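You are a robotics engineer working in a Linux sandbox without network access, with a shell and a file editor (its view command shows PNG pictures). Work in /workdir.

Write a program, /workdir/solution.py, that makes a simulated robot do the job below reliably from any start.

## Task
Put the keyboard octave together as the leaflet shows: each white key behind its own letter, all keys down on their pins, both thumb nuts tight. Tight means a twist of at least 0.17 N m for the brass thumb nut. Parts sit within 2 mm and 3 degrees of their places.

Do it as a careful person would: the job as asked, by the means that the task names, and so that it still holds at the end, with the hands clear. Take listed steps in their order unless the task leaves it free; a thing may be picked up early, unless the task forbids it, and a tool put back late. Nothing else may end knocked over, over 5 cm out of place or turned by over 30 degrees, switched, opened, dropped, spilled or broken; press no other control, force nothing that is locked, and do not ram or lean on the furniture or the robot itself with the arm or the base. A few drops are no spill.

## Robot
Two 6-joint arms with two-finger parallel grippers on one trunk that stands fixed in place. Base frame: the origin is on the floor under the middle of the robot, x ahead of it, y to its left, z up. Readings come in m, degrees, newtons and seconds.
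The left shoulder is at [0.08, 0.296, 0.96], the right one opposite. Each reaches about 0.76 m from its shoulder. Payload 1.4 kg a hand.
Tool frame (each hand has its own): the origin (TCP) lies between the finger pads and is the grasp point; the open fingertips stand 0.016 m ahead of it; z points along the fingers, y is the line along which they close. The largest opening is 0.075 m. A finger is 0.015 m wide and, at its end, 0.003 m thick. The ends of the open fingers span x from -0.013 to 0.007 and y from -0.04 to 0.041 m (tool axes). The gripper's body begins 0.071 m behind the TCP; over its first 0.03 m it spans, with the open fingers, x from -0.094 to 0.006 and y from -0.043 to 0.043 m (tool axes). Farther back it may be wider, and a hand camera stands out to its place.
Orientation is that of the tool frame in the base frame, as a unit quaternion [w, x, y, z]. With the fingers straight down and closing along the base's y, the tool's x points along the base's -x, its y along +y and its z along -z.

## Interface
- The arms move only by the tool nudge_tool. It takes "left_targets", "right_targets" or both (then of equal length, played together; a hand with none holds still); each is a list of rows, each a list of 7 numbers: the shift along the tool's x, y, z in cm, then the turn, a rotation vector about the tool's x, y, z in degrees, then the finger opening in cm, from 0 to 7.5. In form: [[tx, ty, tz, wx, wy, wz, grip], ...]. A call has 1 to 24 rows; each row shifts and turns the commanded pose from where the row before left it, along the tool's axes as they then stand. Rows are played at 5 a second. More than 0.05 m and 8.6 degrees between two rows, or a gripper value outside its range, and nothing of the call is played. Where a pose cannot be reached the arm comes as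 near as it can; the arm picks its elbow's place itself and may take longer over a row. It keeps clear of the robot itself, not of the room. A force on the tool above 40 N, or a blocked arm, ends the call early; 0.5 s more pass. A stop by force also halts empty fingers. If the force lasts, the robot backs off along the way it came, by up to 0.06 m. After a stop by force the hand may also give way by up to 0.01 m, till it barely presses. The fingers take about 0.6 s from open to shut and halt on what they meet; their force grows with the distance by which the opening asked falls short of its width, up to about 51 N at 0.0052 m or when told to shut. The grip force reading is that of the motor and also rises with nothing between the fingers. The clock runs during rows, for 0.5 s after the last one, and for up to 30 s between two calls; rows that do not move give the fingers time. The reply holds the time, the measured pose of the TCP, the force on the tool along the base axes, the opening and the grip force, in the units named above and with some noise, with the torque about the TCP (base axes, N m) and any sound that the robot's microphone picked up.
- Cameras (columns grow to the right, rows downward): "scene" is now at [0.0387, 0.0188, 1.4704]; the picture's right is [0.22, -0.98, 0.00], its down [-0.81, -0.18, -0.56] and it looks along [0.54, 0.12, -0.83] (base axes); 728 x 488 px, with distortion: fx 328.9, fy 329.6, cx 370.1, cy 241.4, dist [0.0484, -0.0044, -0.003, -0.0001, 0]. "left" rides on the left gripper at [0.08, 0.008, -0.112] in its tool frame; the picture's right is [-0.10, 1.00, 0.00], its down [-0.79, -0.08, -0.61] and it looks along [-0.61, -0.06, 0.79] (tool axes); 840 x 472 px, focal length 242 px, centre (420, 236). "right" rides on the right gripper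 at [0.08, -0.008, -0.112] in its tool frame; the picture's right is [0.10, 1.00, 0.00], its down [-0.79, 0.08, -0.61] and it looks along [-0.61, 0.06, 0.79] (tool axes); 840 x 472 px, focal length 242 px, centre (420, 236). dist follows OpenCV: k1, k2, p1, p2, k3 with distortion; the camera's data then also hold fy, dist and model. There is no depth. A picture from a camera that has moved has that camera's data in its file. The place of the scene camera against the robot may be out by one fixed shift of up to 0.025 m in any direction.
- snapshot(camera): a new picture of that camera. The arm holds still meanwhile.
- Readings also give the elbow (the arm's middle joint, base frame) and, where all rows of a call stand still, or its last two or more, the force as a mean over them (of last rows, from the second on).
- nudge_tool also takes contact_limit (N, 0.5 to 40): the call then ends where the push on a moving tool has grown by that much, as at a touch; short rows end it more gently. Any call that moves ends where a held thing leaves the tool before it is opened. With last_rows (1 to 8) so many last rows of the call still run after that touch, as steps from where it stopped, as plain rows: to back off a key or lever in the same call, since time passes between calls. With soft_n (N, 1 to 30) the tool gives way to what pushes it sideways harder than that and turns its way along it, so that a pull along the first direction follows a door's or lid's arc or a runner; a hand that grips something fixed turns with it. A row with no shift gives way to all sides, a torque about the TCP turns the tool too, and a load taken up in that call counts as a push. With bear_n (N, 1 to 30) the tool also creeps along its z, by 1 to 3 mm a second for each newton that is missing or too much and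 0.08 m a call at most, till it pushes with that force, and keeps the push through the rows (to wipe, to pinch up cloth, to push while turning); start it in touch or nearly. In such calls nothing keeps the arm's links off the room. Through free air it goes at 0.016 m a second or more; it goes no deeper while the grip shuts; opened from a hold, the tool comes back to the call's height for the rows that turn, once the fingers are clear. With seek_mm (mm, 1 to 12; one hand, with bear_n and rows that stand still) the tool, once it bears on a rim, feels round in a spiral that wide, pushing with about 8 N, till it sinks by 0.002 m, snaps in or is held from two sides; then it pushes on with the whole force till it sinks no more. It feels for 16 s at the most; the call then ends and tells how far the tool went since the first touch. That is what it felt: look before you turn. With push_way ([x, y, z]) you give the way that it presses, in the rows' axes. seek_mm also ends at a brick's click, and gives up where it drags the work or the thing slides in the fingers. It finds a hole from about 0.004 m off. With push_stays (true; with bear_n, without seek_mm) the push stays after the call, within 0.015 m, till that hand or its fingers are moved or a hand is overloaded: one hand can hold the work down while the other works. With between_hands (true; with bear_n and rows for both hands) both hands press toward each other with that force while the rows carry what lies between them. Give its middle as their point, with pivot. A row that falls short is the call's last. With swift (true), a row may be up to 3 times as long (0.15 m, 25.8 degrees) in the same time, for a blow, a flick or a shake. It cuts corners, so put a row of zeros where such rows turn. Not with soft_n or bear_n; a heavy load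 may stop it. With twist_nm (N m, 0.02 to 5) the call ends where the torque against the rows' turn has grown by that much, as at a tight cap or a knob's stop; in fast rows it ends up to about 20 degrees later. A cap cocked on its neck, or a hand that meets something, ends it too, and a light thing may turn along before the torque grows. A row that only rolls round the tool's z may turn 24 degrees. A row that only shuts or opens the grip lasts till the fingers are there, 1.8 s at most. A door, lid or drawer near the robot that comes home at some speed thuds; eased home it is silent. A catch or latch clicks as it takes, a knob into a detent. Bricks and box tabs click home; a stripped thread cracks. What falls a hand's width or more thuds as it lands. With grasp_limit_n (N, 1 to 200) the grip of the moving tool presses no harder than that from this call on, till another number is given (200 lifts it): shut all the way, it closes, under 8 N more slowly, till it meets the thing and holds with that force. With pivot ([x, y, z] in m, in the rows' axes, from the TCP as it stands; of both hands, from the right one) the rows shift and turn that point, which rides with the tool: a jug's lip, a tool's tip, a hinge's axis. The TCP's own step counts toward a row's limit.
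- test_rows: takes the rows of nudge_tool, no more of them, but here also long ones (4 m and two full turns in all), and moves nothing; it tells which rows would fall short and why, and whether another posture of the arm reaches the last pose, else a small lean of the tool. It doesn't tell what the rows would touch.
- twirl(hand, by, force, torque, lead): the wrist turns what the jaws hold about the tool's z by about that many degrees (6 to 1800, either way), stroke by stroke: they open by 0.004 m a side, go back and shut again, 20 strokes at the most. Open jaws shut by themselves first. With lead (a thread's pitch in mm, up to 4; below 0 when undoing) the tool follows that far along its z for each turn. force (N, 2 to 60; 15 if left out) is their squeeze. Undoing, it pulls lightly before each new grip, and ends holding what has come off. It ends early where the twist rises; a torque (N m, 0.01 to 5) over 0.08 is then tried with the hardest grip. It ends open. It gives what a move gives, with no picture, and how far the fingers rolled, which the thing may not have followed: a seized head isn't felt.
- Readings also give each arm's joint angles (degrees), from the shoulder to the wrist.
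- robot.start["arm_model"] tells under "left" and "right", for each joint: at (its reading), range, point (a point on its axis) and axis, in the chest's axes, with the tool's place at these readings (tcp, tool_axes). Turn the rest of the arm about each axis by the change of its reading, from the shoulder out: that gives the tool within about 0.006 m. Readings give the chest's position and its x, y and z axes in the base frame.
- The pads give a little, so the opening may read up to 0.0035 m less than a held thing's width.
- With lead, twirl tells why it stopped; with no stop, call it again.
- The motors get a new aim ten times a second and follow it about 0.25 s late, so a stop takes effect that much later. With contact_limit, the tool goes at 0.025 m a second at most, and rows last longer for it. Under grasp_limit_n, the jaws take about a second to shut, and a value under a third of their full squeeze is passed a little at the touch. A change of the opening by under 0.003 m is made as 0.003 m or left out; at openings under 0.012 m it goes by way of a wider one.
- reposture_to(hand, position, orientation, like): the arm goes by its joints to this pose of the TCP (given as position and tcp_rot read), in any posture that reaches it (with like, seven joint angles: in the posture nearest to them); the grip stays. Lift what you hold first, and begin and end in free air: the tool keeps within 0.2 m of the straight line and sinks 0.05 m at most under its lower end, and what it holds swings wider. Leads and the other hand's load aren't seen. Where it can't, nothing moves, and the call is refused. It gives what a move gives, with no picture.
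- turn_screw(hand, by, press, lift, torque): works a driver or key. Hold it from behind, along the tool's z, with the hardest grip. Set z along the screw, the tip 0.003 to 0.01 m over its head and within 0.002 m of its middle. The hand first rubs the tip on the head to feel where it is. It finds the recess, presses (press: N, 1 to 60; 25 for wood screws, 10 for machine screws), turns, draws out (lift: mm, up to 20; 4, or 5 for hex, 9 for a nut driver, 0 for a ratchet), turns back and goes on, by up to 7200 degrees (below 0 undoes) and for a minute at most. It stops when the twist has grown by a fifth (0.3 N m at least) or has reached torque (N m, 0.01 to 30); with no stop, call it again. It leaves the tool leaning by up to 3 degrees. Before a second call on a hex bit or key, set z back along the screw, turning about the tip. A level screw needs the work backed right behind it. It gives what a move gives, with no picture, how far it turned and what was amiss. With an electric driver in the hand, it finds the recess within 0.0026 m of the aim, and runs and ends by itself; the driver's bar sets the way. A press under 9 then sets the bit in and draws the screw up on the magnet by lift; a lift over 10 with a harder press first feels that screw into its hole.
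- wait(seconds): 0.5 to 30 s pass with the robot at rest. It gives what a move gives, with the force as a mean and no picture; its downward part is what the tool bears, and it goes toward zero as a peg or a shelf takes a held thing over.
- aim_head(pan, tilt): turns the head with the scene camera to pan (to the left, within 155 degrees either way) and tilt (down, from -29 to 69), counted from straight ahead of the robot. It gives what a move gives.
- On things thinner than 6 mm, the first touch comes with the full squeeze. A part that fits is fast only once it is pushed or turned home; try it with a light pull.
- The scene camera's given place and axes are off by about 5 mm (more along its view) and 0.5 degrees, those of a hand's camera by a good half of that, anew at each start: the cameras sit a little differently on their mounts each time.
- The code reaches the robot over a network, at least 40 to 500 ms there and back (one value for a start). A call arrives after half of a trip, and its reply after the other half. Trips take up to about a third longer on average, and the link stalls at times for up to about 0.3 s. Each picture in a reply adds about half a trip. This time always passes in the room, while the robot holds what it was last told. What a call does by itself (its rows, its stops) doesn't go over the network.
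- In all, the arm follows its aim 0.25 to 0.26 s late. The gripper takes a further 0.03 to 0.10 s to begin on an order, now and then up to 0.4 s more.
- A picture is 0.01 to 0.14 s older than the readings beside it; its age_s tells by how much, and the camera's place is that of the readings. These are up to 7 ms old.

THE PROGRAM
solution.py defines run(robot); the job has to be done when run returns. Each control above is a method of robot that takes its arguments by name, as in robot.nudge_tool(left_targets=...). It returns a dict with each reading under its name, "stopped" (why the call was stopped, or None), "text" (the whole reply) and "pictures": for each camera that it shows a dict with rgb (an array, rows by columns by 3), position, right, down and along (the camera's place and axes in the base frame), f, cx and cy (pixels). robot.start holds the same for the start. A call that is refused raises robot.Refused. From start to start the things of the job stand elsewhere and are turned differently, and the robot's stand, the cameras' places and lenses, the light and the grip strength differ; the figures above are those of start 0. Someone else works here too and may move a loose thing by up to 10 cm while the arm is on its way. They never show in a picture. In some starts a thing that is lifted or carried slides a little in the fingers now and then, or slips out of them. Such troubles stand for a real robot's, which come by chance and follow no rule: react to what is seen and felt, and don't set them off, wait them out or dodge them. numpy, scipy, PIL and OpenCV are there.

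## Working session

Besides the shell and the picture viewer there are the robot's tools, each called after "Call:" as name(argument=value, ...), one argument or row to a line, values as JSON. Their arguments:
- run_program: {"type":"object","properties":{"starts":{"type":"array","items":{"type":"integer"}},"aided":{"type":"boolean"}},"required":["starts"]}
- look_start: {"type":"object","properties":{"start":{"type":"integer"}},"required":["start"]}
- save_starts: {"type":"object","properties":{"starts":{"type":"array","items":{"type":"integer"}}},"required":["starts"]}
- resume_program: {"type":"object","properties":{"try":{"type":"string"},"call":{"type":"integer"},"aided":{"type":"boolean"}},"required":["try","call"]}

Start 0 reads:
t: 0.0
left_position: [0.3095, 0.2475, 0.9812]
left_tcp_rot: [0.003, 0.003, 1.0, 0.004]
left_force: [0.3, -0.5, 0.6]
left_moment: [0.0, 0.0, -0.01]
left_opening: 0.0749
left_grip_force: 0.0
left_joint angles: [10.5, 5.4, 0.0, 98.6, 75.7, 90.6, 10.1]
left_elbow: [0.1039, 0.292, 1.2229]
right_position: [0.2878, -0.4258, 0.9594]
right_tcp_rot: [-0.01, 0.004, 1.0, 0.001]
right_force: [0.1, 0.5, -1.1]
right_moment: [0.01, 0.01, -0.03]
right_opening: 0.0749
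right_grip_force: 0.1
right_joint angles: [-24.7, 7.2, 0.0, 101.8, 72.0, 90.4, -24.2]
right_elbow: [0.108, -0.3222, 1.222]
chest position: [0.0, 0.0002, 0.9599]
chest axes: [[1.0, 0.0, 0.0], [0.0, 1.0, 0.0], [0.0, 0.0, 1.0]]
head pan, tilt: [12.5, 56.1]
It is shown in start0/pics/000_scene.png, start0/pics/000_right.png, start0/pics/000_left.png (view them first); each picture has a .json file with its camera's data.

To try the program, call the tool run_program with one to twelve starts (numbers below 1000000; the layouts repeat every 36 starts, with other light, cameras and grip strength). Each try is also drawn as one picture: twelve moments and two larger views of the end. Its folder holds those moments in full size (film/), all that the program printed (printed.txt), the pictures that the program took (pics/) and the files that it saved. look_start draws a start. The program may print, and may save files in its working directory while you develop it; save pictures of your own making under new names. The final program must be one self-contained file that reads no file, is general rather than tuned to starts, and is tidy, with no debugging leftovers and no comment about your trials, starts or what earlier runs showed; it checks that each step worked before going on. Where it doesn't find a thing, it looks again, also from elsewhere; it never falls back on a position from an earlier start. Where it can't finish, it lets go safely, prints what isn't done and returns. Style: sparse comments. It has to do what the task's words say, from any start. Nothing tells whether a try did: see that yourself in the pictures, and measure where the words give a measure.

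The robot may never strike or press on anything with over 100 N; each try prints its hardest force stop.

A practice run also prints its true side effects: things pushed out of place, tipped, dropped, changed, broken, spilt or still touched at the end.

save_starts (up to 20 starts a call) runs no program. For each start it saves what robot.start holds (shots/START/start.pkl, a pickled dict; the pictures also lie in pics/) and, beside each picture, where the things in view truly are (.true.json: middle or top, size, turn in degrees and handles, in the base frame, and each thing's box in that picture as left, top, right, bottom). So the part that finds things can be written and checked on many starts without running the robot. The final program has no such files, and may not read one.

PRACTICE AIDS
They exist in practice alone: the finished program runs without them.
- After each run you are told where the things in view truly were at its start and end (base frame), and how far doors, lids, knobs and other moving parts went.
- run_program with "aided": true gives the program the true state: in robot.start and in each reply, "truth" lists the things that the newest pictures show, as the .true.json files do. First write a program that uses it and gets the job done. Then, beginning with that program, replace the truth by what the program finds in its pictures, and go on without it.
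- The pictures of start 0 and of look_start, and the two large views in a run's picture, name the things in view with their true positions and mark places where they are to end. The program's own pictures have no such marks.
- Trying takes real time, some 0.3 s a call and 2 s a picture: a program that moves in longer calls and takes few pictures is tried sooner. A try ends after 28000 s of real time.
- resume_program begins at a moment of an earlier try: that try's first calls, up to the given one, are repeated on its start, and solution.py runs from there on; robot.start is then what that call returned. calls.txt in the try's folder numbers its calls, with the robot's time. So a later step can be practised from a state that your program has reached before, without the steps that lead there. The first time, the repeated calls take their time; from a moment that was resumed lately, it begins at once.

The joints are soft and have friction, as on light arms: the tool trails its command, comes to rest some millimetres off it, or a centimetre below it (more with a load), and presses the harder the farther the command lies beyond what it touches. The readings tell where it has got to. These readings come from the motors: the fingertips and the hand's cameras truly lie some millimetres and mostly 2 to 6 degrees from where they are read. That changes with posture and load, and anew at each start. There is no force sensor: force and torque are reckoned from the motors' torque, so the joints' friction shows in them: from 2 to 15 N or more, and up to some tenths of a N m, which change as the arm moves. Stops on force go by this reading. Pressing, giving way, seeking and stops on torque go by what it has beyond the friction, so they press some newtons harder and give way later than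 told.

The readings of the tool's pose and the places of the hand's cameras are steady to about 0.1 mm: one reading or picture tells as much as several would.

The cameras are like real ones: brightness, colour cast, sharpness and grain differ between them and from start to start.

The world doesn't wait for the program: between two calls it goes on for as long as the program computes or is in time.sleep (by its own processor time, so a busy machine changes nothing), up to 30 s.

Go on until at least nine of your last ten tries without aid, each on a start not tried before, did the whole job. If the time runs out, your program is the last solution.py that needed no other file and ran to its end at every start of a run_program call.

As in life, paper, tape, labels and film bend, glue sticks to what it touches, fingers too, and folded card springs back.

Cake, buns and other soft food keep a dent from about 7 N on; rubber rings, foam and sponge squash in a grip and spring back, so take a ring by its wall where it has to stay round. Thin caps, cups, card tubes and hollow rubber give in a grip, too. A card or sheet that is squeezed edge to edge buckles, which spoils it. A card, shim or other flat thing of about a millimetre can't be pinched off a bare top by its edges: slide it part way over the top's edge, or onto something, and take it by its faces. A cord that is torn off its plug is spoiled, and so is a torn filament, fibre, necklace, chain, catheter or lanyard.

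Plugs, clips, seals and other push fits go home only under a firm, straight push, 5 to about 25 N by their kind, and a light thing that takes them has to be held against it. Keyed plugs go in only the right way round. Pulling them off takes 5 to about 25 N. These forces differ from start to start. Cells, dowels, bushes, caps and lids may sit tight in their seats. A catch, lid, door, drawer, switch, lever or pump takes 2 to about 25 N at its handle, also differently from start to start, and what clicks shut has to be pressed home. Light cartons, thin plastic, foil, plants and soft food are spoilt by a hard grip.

```bash
cd /workdir; ls -laR . | head -50; cat start0/pics/*.json; nproc; free -g; python3 -V; pip list 2>/dev/null
```

```text
.:
total 16
drwxr-xr-x  4 agent agent 4096 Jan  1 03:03 .
drwxr-xr-x 22 root  root  4096 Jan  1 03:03 ..
drwxr-xr-x  2 agent agent 4096 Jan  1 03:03 pics
drwxr-xr-x  3 agent agent 4096 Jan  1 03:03 start0

./pics:
total 8
drwxr-xr-x 2 agent agent 4096 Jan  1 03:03 .
drwxr-xr-x 4 agent agent 4096 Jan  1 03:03 ..

./start0:
total 12
drwxr-xr-x 3 agent agent 4096 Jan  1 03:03 .
drwxr-xr-x 4 agent agent 4096 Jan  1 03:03 ..
drwxr-xr-x 2 agent agent 4096 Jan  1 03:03 pics

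./start0/pics:
total 1844
drwxr-xr-x 2 agent agent   4096 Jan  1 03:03 .
drwxr-xr-x 3 agent agent   4096 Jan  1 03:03 ..
-rw-r--r-- 1 agent agent    198 Jan  1  1970 000_left.json
-rw-r--r-- 1 agent agent 624063 Jan  1  1970 000_left.png
-rw-r--r-- 1 agent agent    198 Jan  1  1970 000_right.json
-rw-r--r-- 1 agent agent 726297 Jan  1  1970 000_right.png
-rw-r--r-- 1 agent agent    275 Jan  1  1970 000_scene.json
-rw-r--r-- 1 agent agent 511758 Jan  1  1970 000_scene.png
{"position": [0.2292, 0.2537, 1.0918], "right": [0.1045, 0.9944, 0.0107], "down": [0.7819, -0.0888, 0.6171], "along": [0.6146, -0.056, -0.7869], "f": 242.1, "cx": 420.0, "cy": 236.0, "age_s": 0.077}{"position": [0.2102, -0.4331, 1.0716], "right": [-0.0894, 0.996, 0.0041], "down": [0.7986, 0.0692, 0.5978], "along": [0.5952, 0.0567, -0.8016], "f": 242.1, "cx": 420.0, "cy": 236.0, "age_s": 0.073}{"position": [0.0387, 0.0188, 1.4704], "right": [0.2167, -0.9762, 0.0], "down": [-0.8107, -0.18, -0.5571], "along": [0.5439, 0.1208, -0.8304], "f": 328.9, "cx": 370.1, "cy": 241.4, "fy": 329.6, "dist": [0.0484, -0.0044, -0.003, -0.0001, 0], "model": "radial", "age_s": 0.071}2
               total        used        free      shared  buff/cache   available
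Mem:               3           0           3           0           0           3
Swap:              0           0           0
Python 3.13.15
```

View /workdir/start0/pics/000_scene.png

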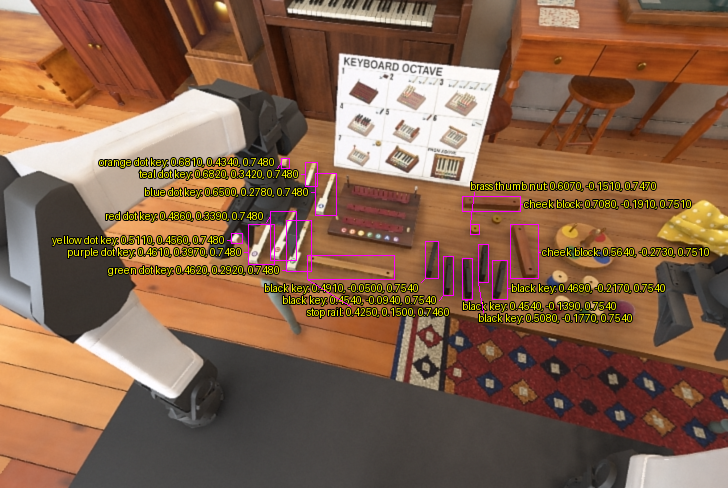

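View /workdir/start0/pics/000_right.png

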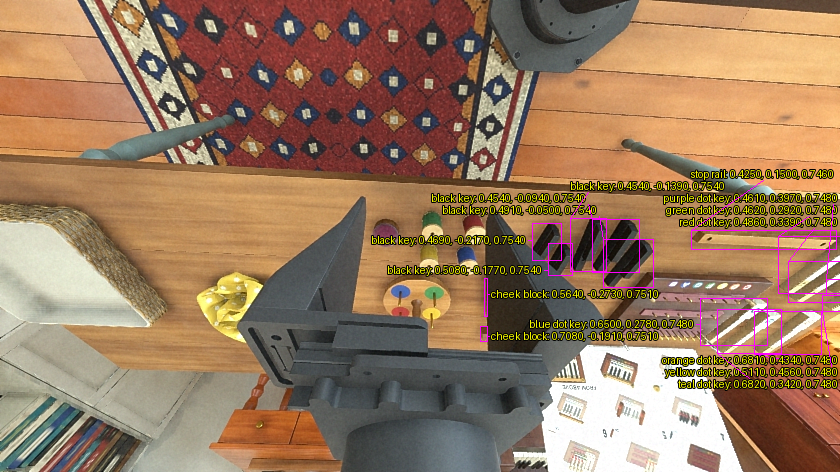

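View /workdir/start0/pics/000_left.png

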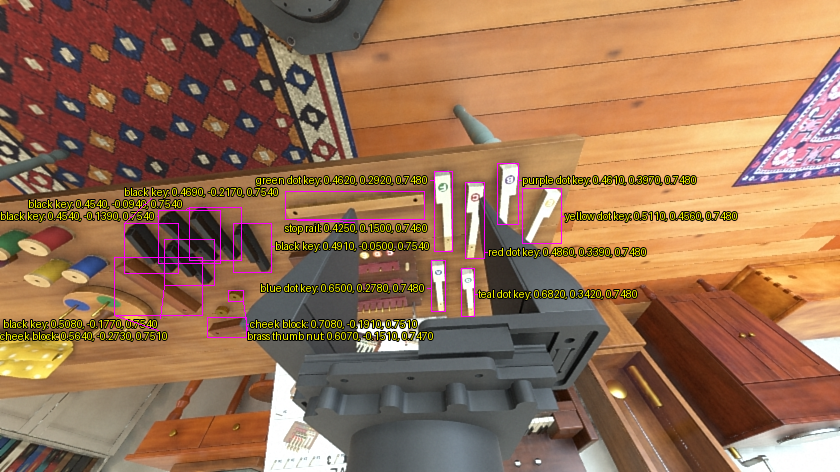

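Call:
save_starts(
  starts=[0,1,2,3,4,5,6,7,8,9,10,11,12,13,14,15,16,17],
)

```text
shots/0: start.pkl, pics/000_scene.true.json, pics/000_right.true.json, pics/000_left.true.json
shots/1: start.pkl, pics/000_scene.true.json, pics/000_right.true.json, pics/000_left.true.json
shots/2: start.pkl, pics/000_scene.true.json, pics/000_right.true.json, pics/000_left.true.json
shots/3: start.pkl, pics/000_scene.true.json, pics/000_right.true.json, pics/000_left.true.json
shots/4: start.pkl, pics/000_scene.true.json, pics/000_right.true.json, pics/000_left.true.json
shots/5: start.pkl, pics/000_scene.true.json, pics/000_right.true.json, pics/000_left.true.json
shots/6: start.pkl, pics/000_scene.true.json, pics/000_right.true.json, pics/000_left.true.json
shots/7: start.pkl, pics/000_scene.true.json, pics/000_right.true.json, pics/000_left.true.json
shots/8: start.pkl, pics/000_scene.true.json, pics/000_right.true.json, pics/000_left.true.json
shots/9: start.pkl, pics/000_scene.true.json, pics/000_right.true.json, pics/000_left.true.json
shots/10: start.pkl, pics/000_scene.true.json, pics/000_right.true.json, pics/000_left.true.json
shots/11: start.pkl, pics/000_scene.true.json, pics/000_right.true.json, pics/000_left.true.json
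shots/12: start.pkl, pics/000_scene.true.json, pics/000_right.true.json, pics/000_left.true.json
shots/13: start.pkl, pics/000_scene.true.json, pics/000_right.true.json, pics/000_left.true.json
shots/14: start.pkl, pics/000_scene.true.json, pics/000_right.true.json, pics/000_left.true.json
shots/15: start.pkl, pics/000_scene.true.json, pics/000_right.true.json, pics/000_left.true.json
shots/16: start.pkl, pics/000_scene.true.json, pics/000_right.true.json, pics/000_left.true.json
shots/17: start.pkl, pics/000_scene.true.json, pics/000_right.true.json, pics/000_left.true.json
```

```bash
cd /workdir; ls -R shots | head -40; cat shots/0/pics/*scene*.true.json; python3 -c "
import numpy, scipy, cv2, PIL; print(numpy.__version__, scipy.__version__, cv2.__version__, PIL.__version__)
import pickle
d=pickle.load(open('shots/0/start.pkl','rb'))
for k,v in d.items():
    if k!='pictures': print(k, v)
"; python3 -c "import matplotlib; print(matplotlib.__version__)"; which gcc g++ cc
```

```text
shots:
0
1
10
11
12
13
14
15
16
17
2
3
4
5
6
7
8
9

shots/0:
pics
start.pkl

shots/0/pics:
000_left.json
000_left.png
000_left.true.json
000_right.json
000_right.png
000_right.true.json
000_scene.json
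000_scene.png
000_scene.true.json

shots/1:
pics
start.pkl

shots/1/pics:
{"time_s": 0.0, "things": [{"name": "red dot key", "centre": [0.486, 0.339, 0.748], "size": [0.022, 0.15, 0.016], "yaw": -93.0, "tilt": 0, "foot_top_z": [0.74, 0.756], "box": [270, 211, 296, 260]}, {"name": "orange dot key", "centre": [0.681, 0.434, 0.748], "size": [0.022, 0.15, 0.016], "yaw": -81.0, "tilt": 0, "foot_top_z": [0.74, 0.756], "box": [281, 158, 289, 168]}, {"name": "yellow dot key", "centre": [0.511, 0.456, 0.748], "size": [0.022, 0.15, 0.016], "yaw": -101.0, "tilt": 0, "foot_top_z": [0.74, 0.756], "box": [231, 233, 242, 243]}, {"name": "green dot key", "centre": [0.462, 0.292, 0.748], "size": [0.023, 0.15, 0.016], "yaw": -90.0, "tilt": 0, "foot_top_z": [0.74, 0.756], "box": [286, 220, 311, 271]}, {"name": "teal dot key", "centre": [0.682, 0.342, 0.748], "size": [0.022, 0.15, 0.016], "yaw": -85.0, "tilt": 0, "foot_top_z": [0.74, 0.756], "box": [305, 162, 317, 186]}, {"name": "blue dot key", "centre": [0.65, 0.278, 0.748], "size": [0.022, 0.15, 0.016], "yaw": -89.0, "tilt": 0, "foot_top_z": [0.74, 0.756], "box": [315, 173, 336, 215]}, {"name": "purple dot key", "centre": [0.461, 0.397, 0.748], "size": [0.023, 0.15, 0.016], "yaw": -87.0, "tilt": 0, "foot_top_z": [0.74, 0.756], "box": [248, 224, 274, 264]}, {"name": "black key", "centre": [0.491, -0.05, 0.754], "size": [0.012, 0.103, 0.028], "yaw": -94.0, "tilt": 0, "foot_top_z": [0.74, 0.768], "box": [425, 241, 438, 278]}, {"name": "black key", "centre": [0.454, -0.094, 0.754], "size": [0.012, 0.103, 0.028], "yaw": -89.0, "tilt": 0, "foot_top_z": [0.74, 0.768], "box": [443, 256, 453, 295]}, {"name": "black key", "centre": [0.454, -0.139, 0.754], "size": [0.012, 0.103, 0.028], "yaw": -84.0, "tilt": 0, "foot_top_z": [0.74, 0.768], "box": [462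, 258, 472, 299]}, {"name": "black key", "centre": [0.508, -0.177, 0.754], "size": [0.012, 0.103, 0.028], "yaw": -93.0, "tilt": 0, "foot_top_z": [0.74, 0.768], "box": [478, 244, 488, 282]}, {"name": "black key", "centre": [0.469, -0.217, 0.754], "size": [0.012, 0.103, 0.028], "yaw": -99.0, "tilt": 0, "foot_top_z": [0.74, 0.768], "box": [492, 260, 507, 299]}, {"name": "cheek block", "centre": [0.708, -0.191, 0.751], "size": [0.027, 0.15, 0.022], "yaw": 8.0, "tilt": 0, "foot_top_z": [0.74, 0.761], "box": [462, 196, 520, 211]}, {"name": "cheek block", "centre": [0.564, -0.273, 0.751], "size": [0.027, 0.15, 0.022], "yaw": -80.0, "tilt": 0, "foot_top_z": [0.74, 0.761], "box": [510, 224, 538, 278]}, {"name": "stop rail", "centre": [0.425, 0.15, 0.746], "size": [0.222, 0.018, 0.012], "yaw": -90.0, "tilt": 0, "foot_top_z": [0.74, 0.752], "box": [307, 255, 394, 279]}, {"name": "brass thumb nut", "centre": [0.607, -0.151, 0.747], "size": [0.024, 0.024, 0.014], "yaw": -90.0, "tilt": 0, "foot_top_z": [0.74, 0.754], "box": [470, 224, 479, 234]}]}2.3.5 1.16.1 4.12.0 12.3.0
stopped None
text t: 0.0
left_position: [0.3095, 0.2475, 0.9812]
left_tcp_rot: [0.003, 0.003, 1.0, 0.004]
left_force: [0.3, -0.5, 0.6]
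left_moment: [0.0, 0.0, -0.01]
left_opening: 0.0749
left_grip_force: 0.0
left_joint angles: [10.5, 5.4, 0.0, 98.6, 75.7, 90.6, 10.1]
left_elbow: [0.1039, 0.292, 1.2229]
right_position: [0.2878, -0.4258, 0.9594]
right_tcp_rot: [-0.01, 0.004, 1.0, 0.001]
right_force: [0.1, 0.5, -1.1]
right_moment: [0.01, 0.01, -0.03]
right_opening: 0.0749
right_grip_force: 0.1
right_joint angles: [-24.7, 7.2, 0.0, 101.8, 72.0, 90.4, -24.2]
right_elbow: [0.108, -0.3222, 1.222]
chest position: [0.0, 0.0002, 0.9599]
chest axes: [[1.0, 0.0, 0.0], [0.0, 1.0, 0.0], [0.0, 0.0, 1.0]]
head pan, tilt: [12.5, 56.1]
t 0.0
left_position [0.3095, 0.2475, 0.9812]
left_tcp_rot [0.003, 0.003, 1.0, 0.004]
left_force [0.3, -0.5, 0.6]
left_moment [0.0, 0.0, -0.01]
left_opening 0.0749
left_grip_force 0.0
left_joint angles [10.5, 5.4, 0.0, 98.6, 75.7, 90.6, 10.1]
left_elbow [0.1039, 0.292, 1.2229]
right_position [0.2878, -0.4258, 0.9594]
right_tcp_rot [-0.01, 0.004, 1.0, 0.001]
right_force [0.1, 0.5, -1.1]
right_moment [0.01, 0.01, -0.03]
right_opening 0.0749
right_grip_force 0.1
right_joint angles [-24.7, 7.2, 0.0, 101.8, 72.0, 90.4, -24.2]
right_elbow [0.108, -0.3222, 1.222]
chest position [0.0, 0.0002, 0.9599]
chest axes [[1.0, 0.0, 0.0], [0.0, 1.0, 0.0], [0.0, 0.0, 1.0]]
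head pan, tilt [12.5, 56.1]
arm_model {'left': {'at': [10.52, 5.39, 0.0, 98.6, 75.75, 90.6, 10.09], 'range': [[-148.0, 173.0], [-88.0, 118.0], [0.0, 0.0], [2.0, 175.0], [-88.0, 88.0], [2.0, 178.0], [-118.0, 118.0]], 'point': [[0.06, 0.3, -0.0409], [0.0797, 0.2963, 0.0], [0.0797, 0.2963, 0.0], [0.104, 0.2918, 0.2628], [0.352, 0.2457, 0.2618], [0.3912, 0.2385, 0.188], [0.3526, 0.246, 0.1525]], 'axis': [[0.0, 0.0, -1.0], [0.1826, 0.9832, 0.0], [0.0, 0.0, 0.0], [0.1826, 0.9832, 0.0], [0.1826, 0.9832, 0.0], [0.9832, -0.1826, 0.0046], [-0.0065, -0.0095, 0.9999]], 'slides': [False, False, False, False, False, False, False], 'tcp': [0.3094, 0.2476, 0.0213], 'tool_axes': [[-1.0, 0.0075, -0.0064], [0.0074, 0.9999, 0.0095], [0.0065, 0.0095, -0.9999]]}, 'right': {'at': [-24.67, 7.18, 0.0, 101.82, 72.05, 90.36, -24.17], 'range': [[-148.0, 173.0], [-88.0, 118.0], [0.0, 0.0], [2.0, 175.0], [-88.0, 88.0], [2.0, 178.0], [-118.0, 118.0]], 'point': [[0.06, -0.3, -0.0409], [0.0782, -0.3083, 0.0], [0.0782, -0.3083, 0.0], [0.1082, -0.3221, 0.2619], [0.3364, -0.4269, 0.2389], [0.3711, -0.4429, 0.1642], [0.3345, -0.4263, 0.1296]], 'axis': [[0.0, 0.0, 1.0], [0.4173, 0.9088, 0.0], [0.0, 0.0, 0.0], [0.4173, 0.9088, 0.0], [0.4173, 0.9088, 0.0], [-0.9086, 0.4173, 0.0182], [-0.0192, 0.0019, -0.9998]], 'slides': [False, False, False, False, False, False, False], 'tcp': [0.288, -0.4257, -0.0005], 'tool_axes': [[-0.9998, 0.0086, 0.0192], [0.0086, 1.0, 0.0018], [-0.0192, 0.0019, -0.9998]]}}Traceback (most recent call last):
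  File "<string>", line 1, in <module>
    import matplotlib; print(matplotlib.__version__)
    ^^^^^^^^^^^^^^^^^
ModuleNotFoundError: No module named 'matplotlib'
which: no gcc in (/usr/local/sbin:/usr/local/bin:/usr/sbin:/usr/bin:/sbin:/bin)
which: no g++ in (/usr/local/sbin:/usr/local/bin:/usr/sbin:/usr/bin:/sbin:/bin)
which: no cc in (/usr/local/sbin:/usr/local/bin:/usr/sbin:/usr/bin:/sbin:/bin)
```

```bash
cd /workdir; python3 -c "
import json,glob
for s in range(18):
    th={}
    for c in ['scene','left','right']:
        for t in json.load(open(f'shots/{s}/pics/000_{c}.true.json'))['things']:
            th[(t['name'],tuple(t['centre']))]=t
    print('---',s)
    for k,t in sorted(th.items()):
        print(' ',t['name'],t['centre'],t['size'],t['yaw'],t['tilt'],t['foot_top_z'], {a:b for a,b in t.items() if a not in ('name','centre','size','yaw','tilt','foot_top_z','box')})
" | head -150
python3 -c "
from PIL import Image
ims=[Image.open(f'/workdir/shots/{s}/pics/000_scene.png') for s in range(18)]
for k in range(3):
    W=Image.new('RGB',(728*2,488*3))
    for i in range(6):
        W.paste(ims[k*6+i].resize((728,488)),((i%2)*728,(i//2)*488))
    W.save(f'/tmp/m{k}.png')
print([i.size for i in ims])
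"
```

```text
--- 0
  black key [0.454, -0.139, 0.754] [0.012, 0.103, 0.028] -84.0 0 [0.74, 0.768] {}
  black key [0.454, -0.094, 0.754] [0.012, 0.103, 0.028] -89.0 0 [0.74, 0.768] {}
  black key [0.469, -0.217, 0.754] [0.012, 0.103, 0.028] -99.0 0 [0.74, 0.768] {}
  black key [0.491, -0.05, 0.754] [0.012, 0.103, 0.028] -94.0 0 [0.74, 0.768] {}
  black key [0.508, -0.177, 0.754] [0.012, 0.103, 0.028] -93.0 0 [0.74, 0.768] {}
  blue dot key [0.65, 0.278, 0.748] [0.022, 0.15, 0.016] -89.0 0 [0.74, 0.756] {}
  brass thumb nut [0.607, -0.151, 0.747] [0.024, 0.024, 0.014] -90.0 0 [0.74, 0.754] {}
  cheek block [0.564, -0.273, 0.751] [0.027, 0.15, 0.022] -80.0 0 [0.74, 0.761] {}
  cheek block [0.708, -0.191, 0.751] [0.027, 0.15, 0.022] 8.0 0 [0.74, 0.761] {}
  green dot key [0.462, 0.292, 0.748] [0.023, 0.15, 0.016] -90.0 0 [0.74, 0.756] {}
  orange dot key [0.681, 0.434, 0.748] [0.022, 0.15, 0.016] -81.0 0 [0.74, 0.756] {}
  purple dot key [0.461, 0.397, 0.748] [0.023, 0.15, 0.016] -87.0 0 [0.74, 0.756] {}
  red dot key [0.486, 0.339, 0.748] [0.022, 0.15, 0.016] -93.0 0 [0.74, 0.756] {}
  stop rail [0.425, 0.15, 0.746] [0.222, 0.018, 0.012] -90.0 0 [0.74, 0.752] {}
  teal dot key [0.682, 0.342, 0.748] [0.022, 0.15, 0.016] -85.0 0 [0.74, 0.756] {}
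  yellow dot key [0.511, 0.456, 0.748] [0.022, 0.15, 0.016] -101.0 0 [0.74, 0.756] {}
--- 1
  black key [0.441, -0.103, 0.754] [0.012, 0.103, 0.028] -91.0 0 [0.74, 0.768] {}
  black key [0.445, -0.287, 0.754] [0.012, 0.103, 0.028] -73.0 0 [0.74, 0.768] {}
  black key [0.447, -0.146, 0.754] [0.012, 0.103, 0.028] -89.0 0 [0.74, 0.768] {}
  black key [0.448, -0.237, 0.754] [0.012, 0.103, 0.028] -92.0 0 [0.74, 0.768] {}
  black key [0.455, -0.189, 0.754] [0.012, 0.103, 0.028] -87.0 0 [0.74, 0.768] {}
  blue dot key [0.651, 0.226, 0.748] [0.022, 0.15, 0.016] -86.0 0 [0.74, 0.756] {}
  brass thumb nut [0.558, -0.248, 0.747] [0.024, 0.024, 0.014] -119.0 0 [0.74, 0.754] {}
  cheek block [0.634, -0.121, 0.751] [0.027, 0.15, 0.022] -112.0 0 [0.74, 0.761] {}
  cheek block [0.738, -0.267, 0.751] [0.027, 0.15, 0.022] 138.0 0 [0.74, 0.761] {}
  green dot key [0.473, 0.238, 0.748] [0.023, 0.15, 0.016] -86.0 0 [0.74, 0.756] {}
  orange dot key [0.702, 0.379, 0.748] [0.022, 0.15, 0.016] -112.0 0 [0.74, 0.756] {}
  purple dot key [0.454, 0.339, 0.748] [0.023, 0.15, 0.016] -87.0 0 [0.74, 0.756] {}
  red dot key [0.473, 0.286, 0.748] [0.022, 0.15, 0.016] -91.0 0 [0.74, 0.756] {}
  stop rail [0.432, 0.055, 0.746] [0.222, 0.018, 0.012] -77.0 0 [0.74, 0.752] {}
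  teal dot key [0.657, 0.281, 0.748] [0.022, 0.15, 0.016] -86.0 0 [0.74, 0.756] {}
  yellow dot key [0.458, 0.41, 0.748] [0.022, 0.15, 0.016] -93.0 0 [0.74, 0.756] {}
--- 2
  black key [0.336, -0.158, 0.754] [0.012, 0.103, 0.028] -103.0 0 [0.74, 0.768] {}
  black key [0.362, -0.217, 0.754] [0.012, 0.103, 0.028] -98.0 0 [0.74, 0.768] {}
  black key [0.375, -0.39, 0.754] [0.012, 0.103, 0.028] -75.0 0 [0.74, 0.768] {}
  black key [0.389, -0.281, 0.754] [0.012, 0.103, 0.028] -86.0 0 [0.74, 0.768] {}
  black key [0.406, -0.328, 0.754] [0.012, 0.103, 0.028] 102.0 0 [0.74, 0.768] {}
  blue dot key [0.551, 0.133, 0.748] [0.022, 0.15, 0.016] 75.0 0 [0.74, 0.756] {}
  brass thumb nut [0.498, -0.298, 0.747] [0.024, 0.024, 0.014] -97.0 0 [0.74, 0.754] {}
  cheek block [0.504, -0.209, 0.751] [0.027, 0.15, 0.022] -65.0 0 [0.74, 0.761] {}
  cheek block [0.658, -0.387, 0.751] [0.027, 0.15, 0.022] -1.0 0 [0.74, 0.761] {}
  green dot key [0.369, 0.136, 0.748] [0.023, 0.15, 0.016] -94.0 0 [0.74, 0.756] {}
  orange dot key [0.581, 0.27, 0.748] [0.022, 0.15, 0.016] -94.0 0 [0.74, 0.756] {}
  purple dot key [0.382, 0.243, 0.748] [0.023, 0.15, 0.016] -84.0 0 [0.74, 0.756] {}
  red dot key [0.355, 0.188, 0.748] [0.022, 0.15, 0.016] -92.0 0 [0.74, 0.756] {}
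  stop rail [0.337, -0.013, 0.746] [0.222, 0.018, 0.012] 101.0 0 [0.74, 0.752] {}
  teal dot key [0.535, 0.194, 0.748] [0.022, 0.15, 0.016] -90.0 0 [0.74, 0.756] {}
  yellow dot key [0.398, 0.297, 0.748] [0.022, 0.15, 0.016] -84.0 0 [0.74, 0.756] {}
--- 3
  black key [0.432, -0.122, 0.754] [0.012, 0.103, 0.028] -103.0 0 [0.74, 0.768] {}
  black key [0.442, -0.178, 0.754] [0.012, 0.103, 0.028] -89.0 0 [0.74, 0.768] {}
  black key [0.46, -0.075, 0.754] [0.012, 0.103, 0.028] -83.0 0 [0.74, 0.768] {}
  black key [0.485, -0.225, 0.754] [0.012, 0.103, 0.028] -103.0 0 [0.74, 0.768] {}
  black key [0.499, -0.304, 0.754] [0.012, 0.103, 0.028] 107.0 0 [0.74, 0.768] {}
  blue dot key [0.674, 0.222, 0.748] [0.022, 0.15, 0.016] -95.0 0 [0.74, 0.756] {}
  brass thumb nut [0.579, -0.265, 0.747] [0.024, 0.024, 0.014] -179.0 0 [0.74, 0.754] {}
  cheek block [0.656, -0.193, 0.751] [0.027, 0.15, 0.022] -90.0 0 [0.74, 0.761] {}
  cheek block [0.658, -0.095, 0.751] [0.027, 0.15, 0.022] -92.0 0 [0.74, 0.761] {}
  green dot key [0.48, 0.24, 0.748] [0.023, 0.15, 0.016] -90.0 0 [0.74, 0.756] {}
  orange dot key [0.687, 0.375, 0.748] [0.022, 0.15, 0.016] -100.0 0 [0.74, 0.756] {}
  purple dot key [0.473, 0.347, 0.748] [0.023, 0.15, 0.016] -92.0 0 [0.74, 0.756] {}
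  red dot key [0.453, 0.29, 0.748] [0.022, 0.15, 0.016] -99.0 0 [0.74, 0.756] {}
  stop rail [0.405, 0.091, 0.746] [0.222, 0.018, 0.012] -94.0 0 [0.74, 0.752] {}
  teal dot key [0.752, 0.293, 0.748] [0.022, 0.15, 0.016] -82.0 0 [0.74, 0.756] {}
  yellow dot key [0.508, 0.428, 0.748] [0.022, 0.15, 0.016] -65.0 0 [0.74, 0.756] {}
--- 4
  black key [0.287, -0.178, 0.754] [0.012, 0.103, 0.028] -93.0 0 [0.74, 0.768] {}
  black key [0.323, -0.136, 0.754] [0.012, 0.103, 0.028] -93.0 0 [0.74, 0.768] {}
  black key [0.331, -0.099, 0.754] [0.012, 0.103, 0.028] -92.0 0 [0.74, 0.768] {}
  black key [0.384, -0.054, 0.754] [0.012, 0.103, 0.028] -93.0 0 [0.74, 0.768] {}
  black key [0.395, -0.252, 0.754] [0.012, 0.103, 0.028] -103.0 0 [0.74, 0.768] {}
  blue dot key [0.5, 0.286, 0.748] [0.022, 0.15, 0.016] -94.0 0 [0.74, 0.756] {}
  brass thumb nut [0.527, -0.112, 0.747] [0.024, 0.024, 0.014] -120.0 0 [0.74, 0.754] {}
  cheek block [0.586, 0.11, 0.751] [0.027, 0.15, 0.022] 175.0 0 [0.74, 0.761] {}
  cheek block [0.593, -0.194, 0.751] [0.027, 0.15, 0.022] 16.0 0 [0.74, 0.761] {}
  green dot key [0.329, 0.29, 0.748] [0.023, 0.15, 0.016] -100.0 0 [0.74, 0.756] {}
  orange dot key [0.581, 0.426, 0.748] [0.022, 0.15, 0.016] -106.0 0 [0.74, 0.756] {}
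  purple dot key [0.33, 0.396, 0.748] [0.023, 0.15, 0.016] -90.0 0 [0.74, 0.756] {}
  red dot key [0.33, 0.343, 0.748] [0.022, 0.15, 0.016] -90.0 0 [0.74, 0.756] {}
  stop rail [0.307, 0.086, 0.746] [0.222, 0.018, 0.012] -76.0 0 [0.74, 0.752] {}
  teal dot key [0.52, 0.336, 0.748] [0.022, 0.15, 0.016] 86.0 0 [0.74, 0.756] {}
  yellow dot key [0.359, 0.442, 0.748] [0.022, 0.15, 0.016] -94.0 0 [0.74, 0.756] {}
--- 5
  black key [0.289, -0.133, 0.754] [0.012, 0.103, 0.028] -79.0 0 [0.74, 0.768] {}
  black key [0.294, -0.173, 0.754] [0.012, 0.103, 0.028] -89.0 0 [0.74, 0.768] {}
  black key [0.301, -0.04, 0.754] [0.012, 0.103, 0.028] -91.0 0 [0.74, 0.768] {}
  black key [0.314, -0.253, 0.754] [0.012, 0.103, 0.028] -67.0 0 [0.74, 0.768] {}
  black key [0.352, -0.076, 0.754] [0.012, 0.103, 0.028] -94.0 0 [0.74, 0.768] {}
  blue dot key [0.518, 0.303, 0.748] [0.022, 0.15, 0.016] -91.0 0 [0.74, 0.756] {}
  brass thumb nut [0.432, -0.221, 0.747] [0.024, 0.024, 0.014] -104.0 0 [0.74, 0.754] {}
  cheek block [0.499, -0.044, 0.751] [0.027, 0.15, 0.022] -94.0 0 [0.74, 0.761] {}
  cheek block [0.506, -0.134, 0.751] [0.027, 0.15, 0.022] -89.0 0 [0.74, 0.761] {}
  green dot key [0.323, 0.294, 0.748] [0.023, 0.15, 0.016] -91.0 0 [0.74, 0.756] {}
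  orange dot key [0.522, 0.404, 0.748] [0.022, 0.15, 0.016] -94.0 0 [0.74, 0.756] {}
  purple dot key [0.309, 0.396, 0.748] [0.023, 0.15, 0.016] -91.0 0 [0.74, 0.756] {}
  red dot key [0.336, 0.336, 0.748] [0.022, 0.15, 0.016] -90.0 0 [0.74, 0.756] {}
  stop rail [0.241, 0.147, 0.746] [0.222, 0.018, 0.012] 80.0 0 [0.74, 0.752] {}
  teal dot key [0.514, 0.349, 0.748] [0.022, 0.15, 0.016] -94.0 0 [0.74, 0.756] {}
  yellow dot key [0.323, 0.448, 0.748] [0.022, 0.15, 0.016] -84.0 0 [0.74, 0.756] {}
--- 6
  black key [0.335, -0.233, 0.754] [0.012, 0.103, 0.028] -96.0 0 [0.74, 0.768] {}
  black key [0.346, -0.329, 0.754] [0.012, 0.103, 0.028] -85.0 0 [0.74, 0.768] {}
  black key [0.363, -0.18, 0.754] [0.012, 0.103, 0.028] -88.0 0 [0.74, 0.768] {}
  black key [0.411, -0.294, 0.754] [0.012, 0.103, 0.028] -90.0 0 [0.74, 0.768] {}
  black key [0.445, -0.382, 0.754] [0.012, 0.103, 0.028] -90.0 0 [0.74, 0.768] {}
  blue dot key [0.546, 0.123, 0.748] [0.022, 0.15, 0.016] -86.0 0 [0.74, 0.756] {}
  brass thumb nut [0.603, -0.35, 0.747] [0.024, 0.024, 0.014] -70.0 0 [0.74, 0.754] {}
  cheek block [0.514, -0.2, 0.751] [0.027, 0.15, 0.022] -76.0 0 [0.74, 0.761] {}
  cheek block [0.645, -0.426, 0.751] [0.027, 0.15, 0.022] 95.0 0 [0.74, 0.761] {}
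  green dot key [0.359, 0.119, 0.748] [0.023, 0.15, 0.016] -88.0 0 [0.74, 0.756] {}
  orange dot key [0.618, 0.243, 0.748] [0.022, 0.15, 0.016] -70.0 0 [0.74, 0.756] {}
  purple dot key [0.391, 0.242, 0.748] [0.023, 0.15, 0.016] -107.0 0 [0.74, 0.756] {}
  red dot key [0.365, 0.18, 0.748] [0.022, 0.15, 0.016] -90.0 0 [0.74, 0.756] {}
  stop rail [0.355, -0.047, 0.746] [0.222, 0.018, 0.012] -77.0 0 [0.74, 0.752] {}
  teal dot key [0.542, 0.178, 0.748] [0.022, 0.15, 0.016] -91.0 0 [0.74, 0.756] {}
  yellow dot key [0.492, 0.319, 0.748] [0.022, 0.15, 0.016] -85.0 0 [0.74, 0.756] {}
--- 7
  black key [0.295, -0.285, 0.754] [0.012, 0.103, 0.028] -85.0 0 [0.74, 0.768] {}
  black key [0.307, -0.245, 0.754] [0.012, 0.103, 0.028] -92.0 0 [0.74, 0.768] {}
  black key [0.312, -0.153, 0.754] [0.012, 0.103, 0.028] -94.0 0 [0.74, 0.768] {}
  black key [0.379, -0.19, 0.754] [0.012, 0.103, 0.028] -87.0 0 [0.74, 0.768] {}
  black key [0.387, -0.347, 0.754] [0.012, 0.103, 0.028] -67.0 0 [0.74, 0.768] {}
  blue dot key [0.506, 0.194, 0.748] [0.022, 0.15, 0.016] -91.0 0 [0.74, 0.756] {}
  brass thumb nut [0.412, -0.281, 0.747] [0.024, 0.024, 0.014] -71.0 0 [0.74, 0.754] {}
  cheek block [0.523, -0.168, 0.751] [0.027, 0.15, 0.022] -107.0 0 [0.74, 0.761] {}
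  cheek block [0.647, -0.352, 0.751] [0.027, 0.15, 0.022] -159.0 0 [0.74, 0.761] {}
  green dot key [0.315, 0.196, 0.748] [0.023, 0.15, 0.016] -82.0 0 [0.74, 0.756] {}
  orange dot key [0.573, 0.301, 0.748] [0.022, 0.15, 0.016] -97.0 0 [0.74, 0.756] {}
  purple dot key [0.336, 0.3, 0.748] [0.023, 0.15, 0.016] -95.0 0 [0.74, 0.756] {}
  red dot key [0.316, 0.25, 0.748] [0.022, 0.15, 0.016] -89.0 0 [0.74, 0.756] {}
  stop rail [0.294, 0.042, 0.746] [0.222, 0.018, 0.012] -70.0 0 [0.74, 0.752] {}
  teal dot key [0.494, 0.248, 0.748] [0.022, 0.15, 0.016] -90.0 0 [0.74, 0.756] {}
  yellow dot key [0.318, 0.351, 0.748] [0.022, 0.15, 0.016] -86.0 0 [0.74, 0.756] {}
--- 8
  black key [0.401, -0.17, 0.754] [0.012, 0.103, 0.028] -85.0 0 [0.74, 0.768] {}
  black key [0.402, -0.045, 0.754] [0.012, 0.103, 0.028] -97.0 0 [0.74, 0.768] {}
  black key [0.406, -0.223, 0.754] [0.012, 0.103, 0.028] -77.0 0 [0.74, 0.768] {}
  black key [0.417, -0.133, 0.754] [0.012, 0.103, 0.028] -94.0 0 [0.74, 0.768] {}
  black key [0.419, -0.09, 0.754] [0.012, 0.103, 0.028] -85.0 0 [0.74, 0.768] {}
  blue dot key [0.618, 0.29, 0.748] [0.022, 0.15, 0.016] -94.0 0 [0.74, 0.756] {}
  brass thumb nut [0.553, -0.227, 0.747] [0.024, 0.024, 0.014] -102.0 0 [0.74, 0.754] {}
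  cheek block [0.581, -0.11, 0.751] [0.027, 0.15, 0.022] -91.0 0 [0.74, 0.761] {}
  cheek block [0.601, -0.053, 0.751] [0.027, 0.15, 0.022] 99.0 0 [0.74, 0.761] {}
  green dot key [0.408, 0.284, 0.748] [0.023, 0.15, 0.016] -90.0 0 [0.74, 0.756] {}
  orange dot key [0.664, 0.419, 0.748] [0.022, 0.15, 0.016] -108.0 0 [0.74, 0.756] {}
  purple dot key [0.438, 0.386, 0.748] [0.023, 0.15, 0.016] -97.0 0 [0.74, 0.756] {}
  red dot key [0.419, 0.334, 0.748] [0.022, 0.15, 0.016] -94.0 0 [0.74, 0.756] {}
[(728, 488), (728, 488), (728, 488), (728, 488), (728, 488), (728, 488), (728, 488), (728, 488), (728, 488), (728, 488), (728, 488), (728, 488), (728, 488), (728, 488), (728, 488), (728, 488), (728, 488), (728, 488)]Exception ignored on flushing sys.stdout:
BrokenPipeError: [Errno 32] Broken pipe
```

View /tmp/m0.png

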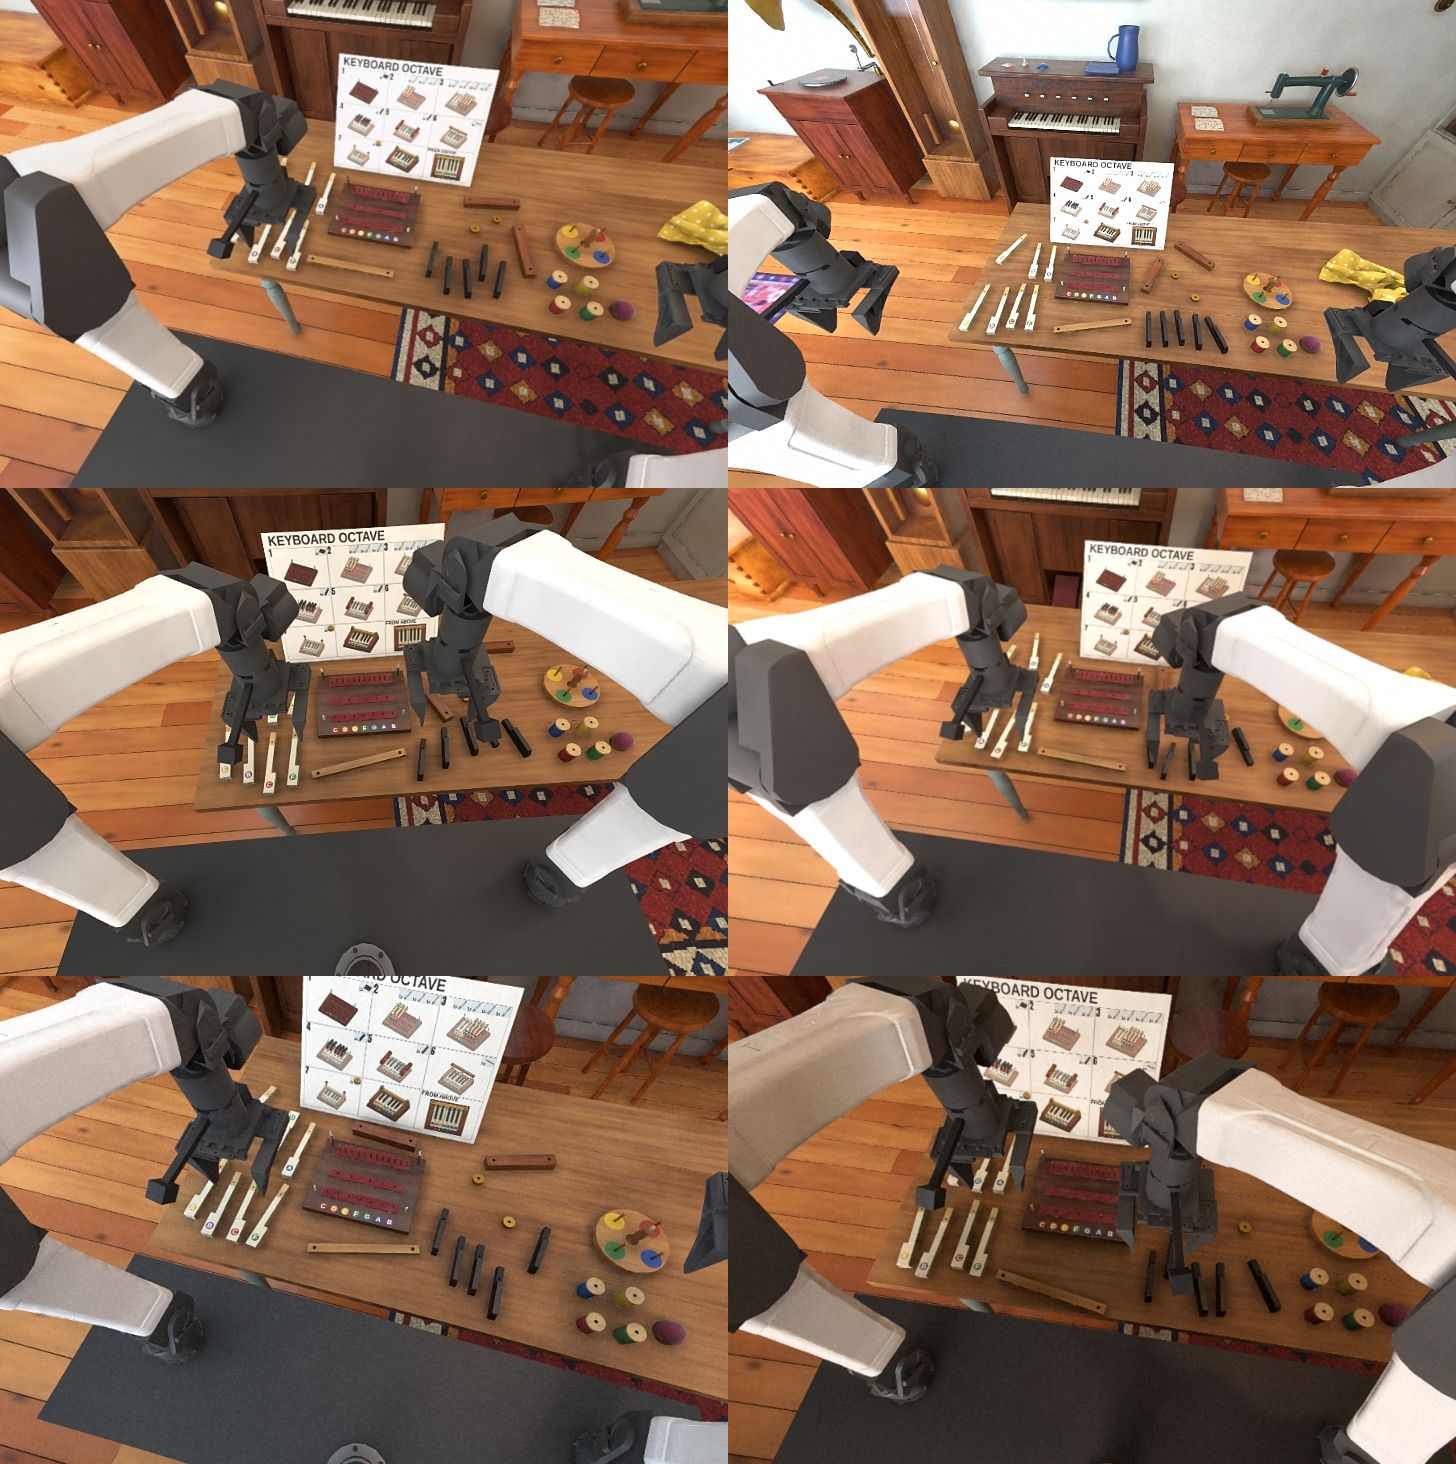

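View /tmp/m1.png

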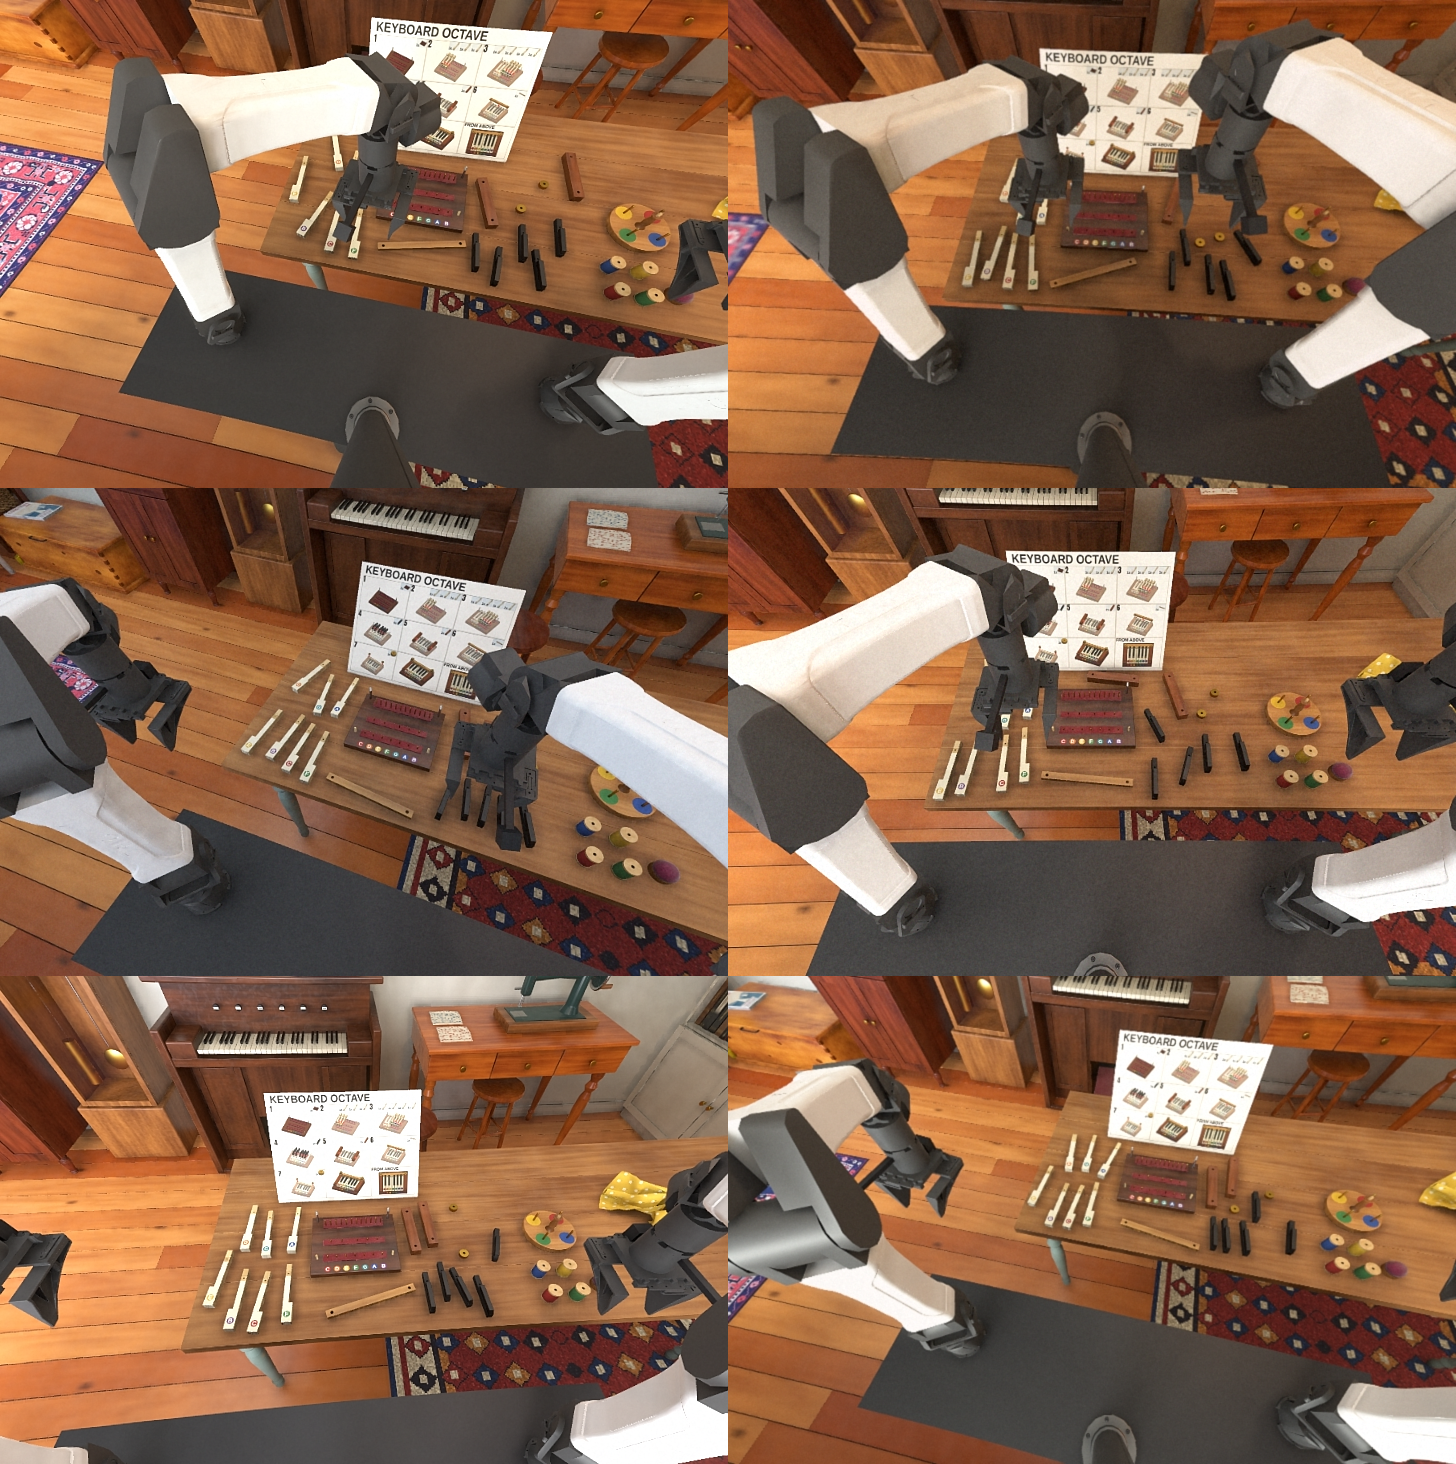

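Call:
save_starts(
  starts=[18,19,20,21,22,23,24,25,26,27,28,29,30,31,32,33,34,35,36,37],
)

```text
shots/18: start.pkl, pics/000_scene.true.json, pics/000_right.true.json, pics/000_left.true.json
shots/19: start.pkl, pics/000_scene.true.json, pics/000_right.true.json, pics/000_left.true.json
shots/20: start.pkl, pics/000_scene.true.json, pics/000_right.true.json, pics/000_left.true.json
shots/21: start.pkl, pics/000_scene.true.json, pics/000_right.true.json, pics/000_left.true.json
shots/22: start.pkl, pics/000_scene.true.json, pics/000_right.true.json, pics/000_left.true.json
shots/23: start.pkl, pics/000_scene.true.json, pics/000_right.true.json, pics/000_left.true.json
shots/24: start.pkl, pics/000_scene.true.json, pics/000_right.true.json, pics/000_left.true.json
shots/25: start.pkl, pics/000_scene.true.json, pics/000_right.true.json, pics/000_left.true.json
shots/26: start.pkl, pics/000_scene.true.json, pics/000_right.true.json, pics/000_left.true.json
shots/27: start.pkl, pics/000_scene.true.json, pics/000_right.true.json, pics/000_left.true.json
shots/28: start.pkl, pics/000_scene.true.json, pics/000_right.true.json, pics/000_left.true.json
shots/29: start.pkl, pics/000_scene.true.json, pics/000_right.true.json, pics/000_left.true.json
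shots/30: start.pkl, pics/000_scene.true.json, pics/000_right.true.json, pics/000_left.true.json
shots/31: start.pkl, pics/000_scene.true.json, pics/000_right.true.json, pics/000_left.true.json
shots/32: start.pkl, pics/000_scene.true.json, pics/000_right.true.json, pics/000_left.true.json
shots/33: start.pkl, pics/000_scene.true.json, pics/000_right.true.json, pics/000_left.true.json
shots/34: start.pkl, pics/000_scene.true.json, pics/000_right.true.json, pics/000_left.true.json
shots/35: start.pkl, pics/000_scene.true.json, pics/000_right.true.json, pics/000_left.true.json
shots/36: start.pkl, pics/000_scene.true.json, pics/000_right.true.json, pics/000_left.true.json
shots/37: start.pkl, pics/000_scene.true.json, pics/000_right.true.json, pics/000_left.true.json
```

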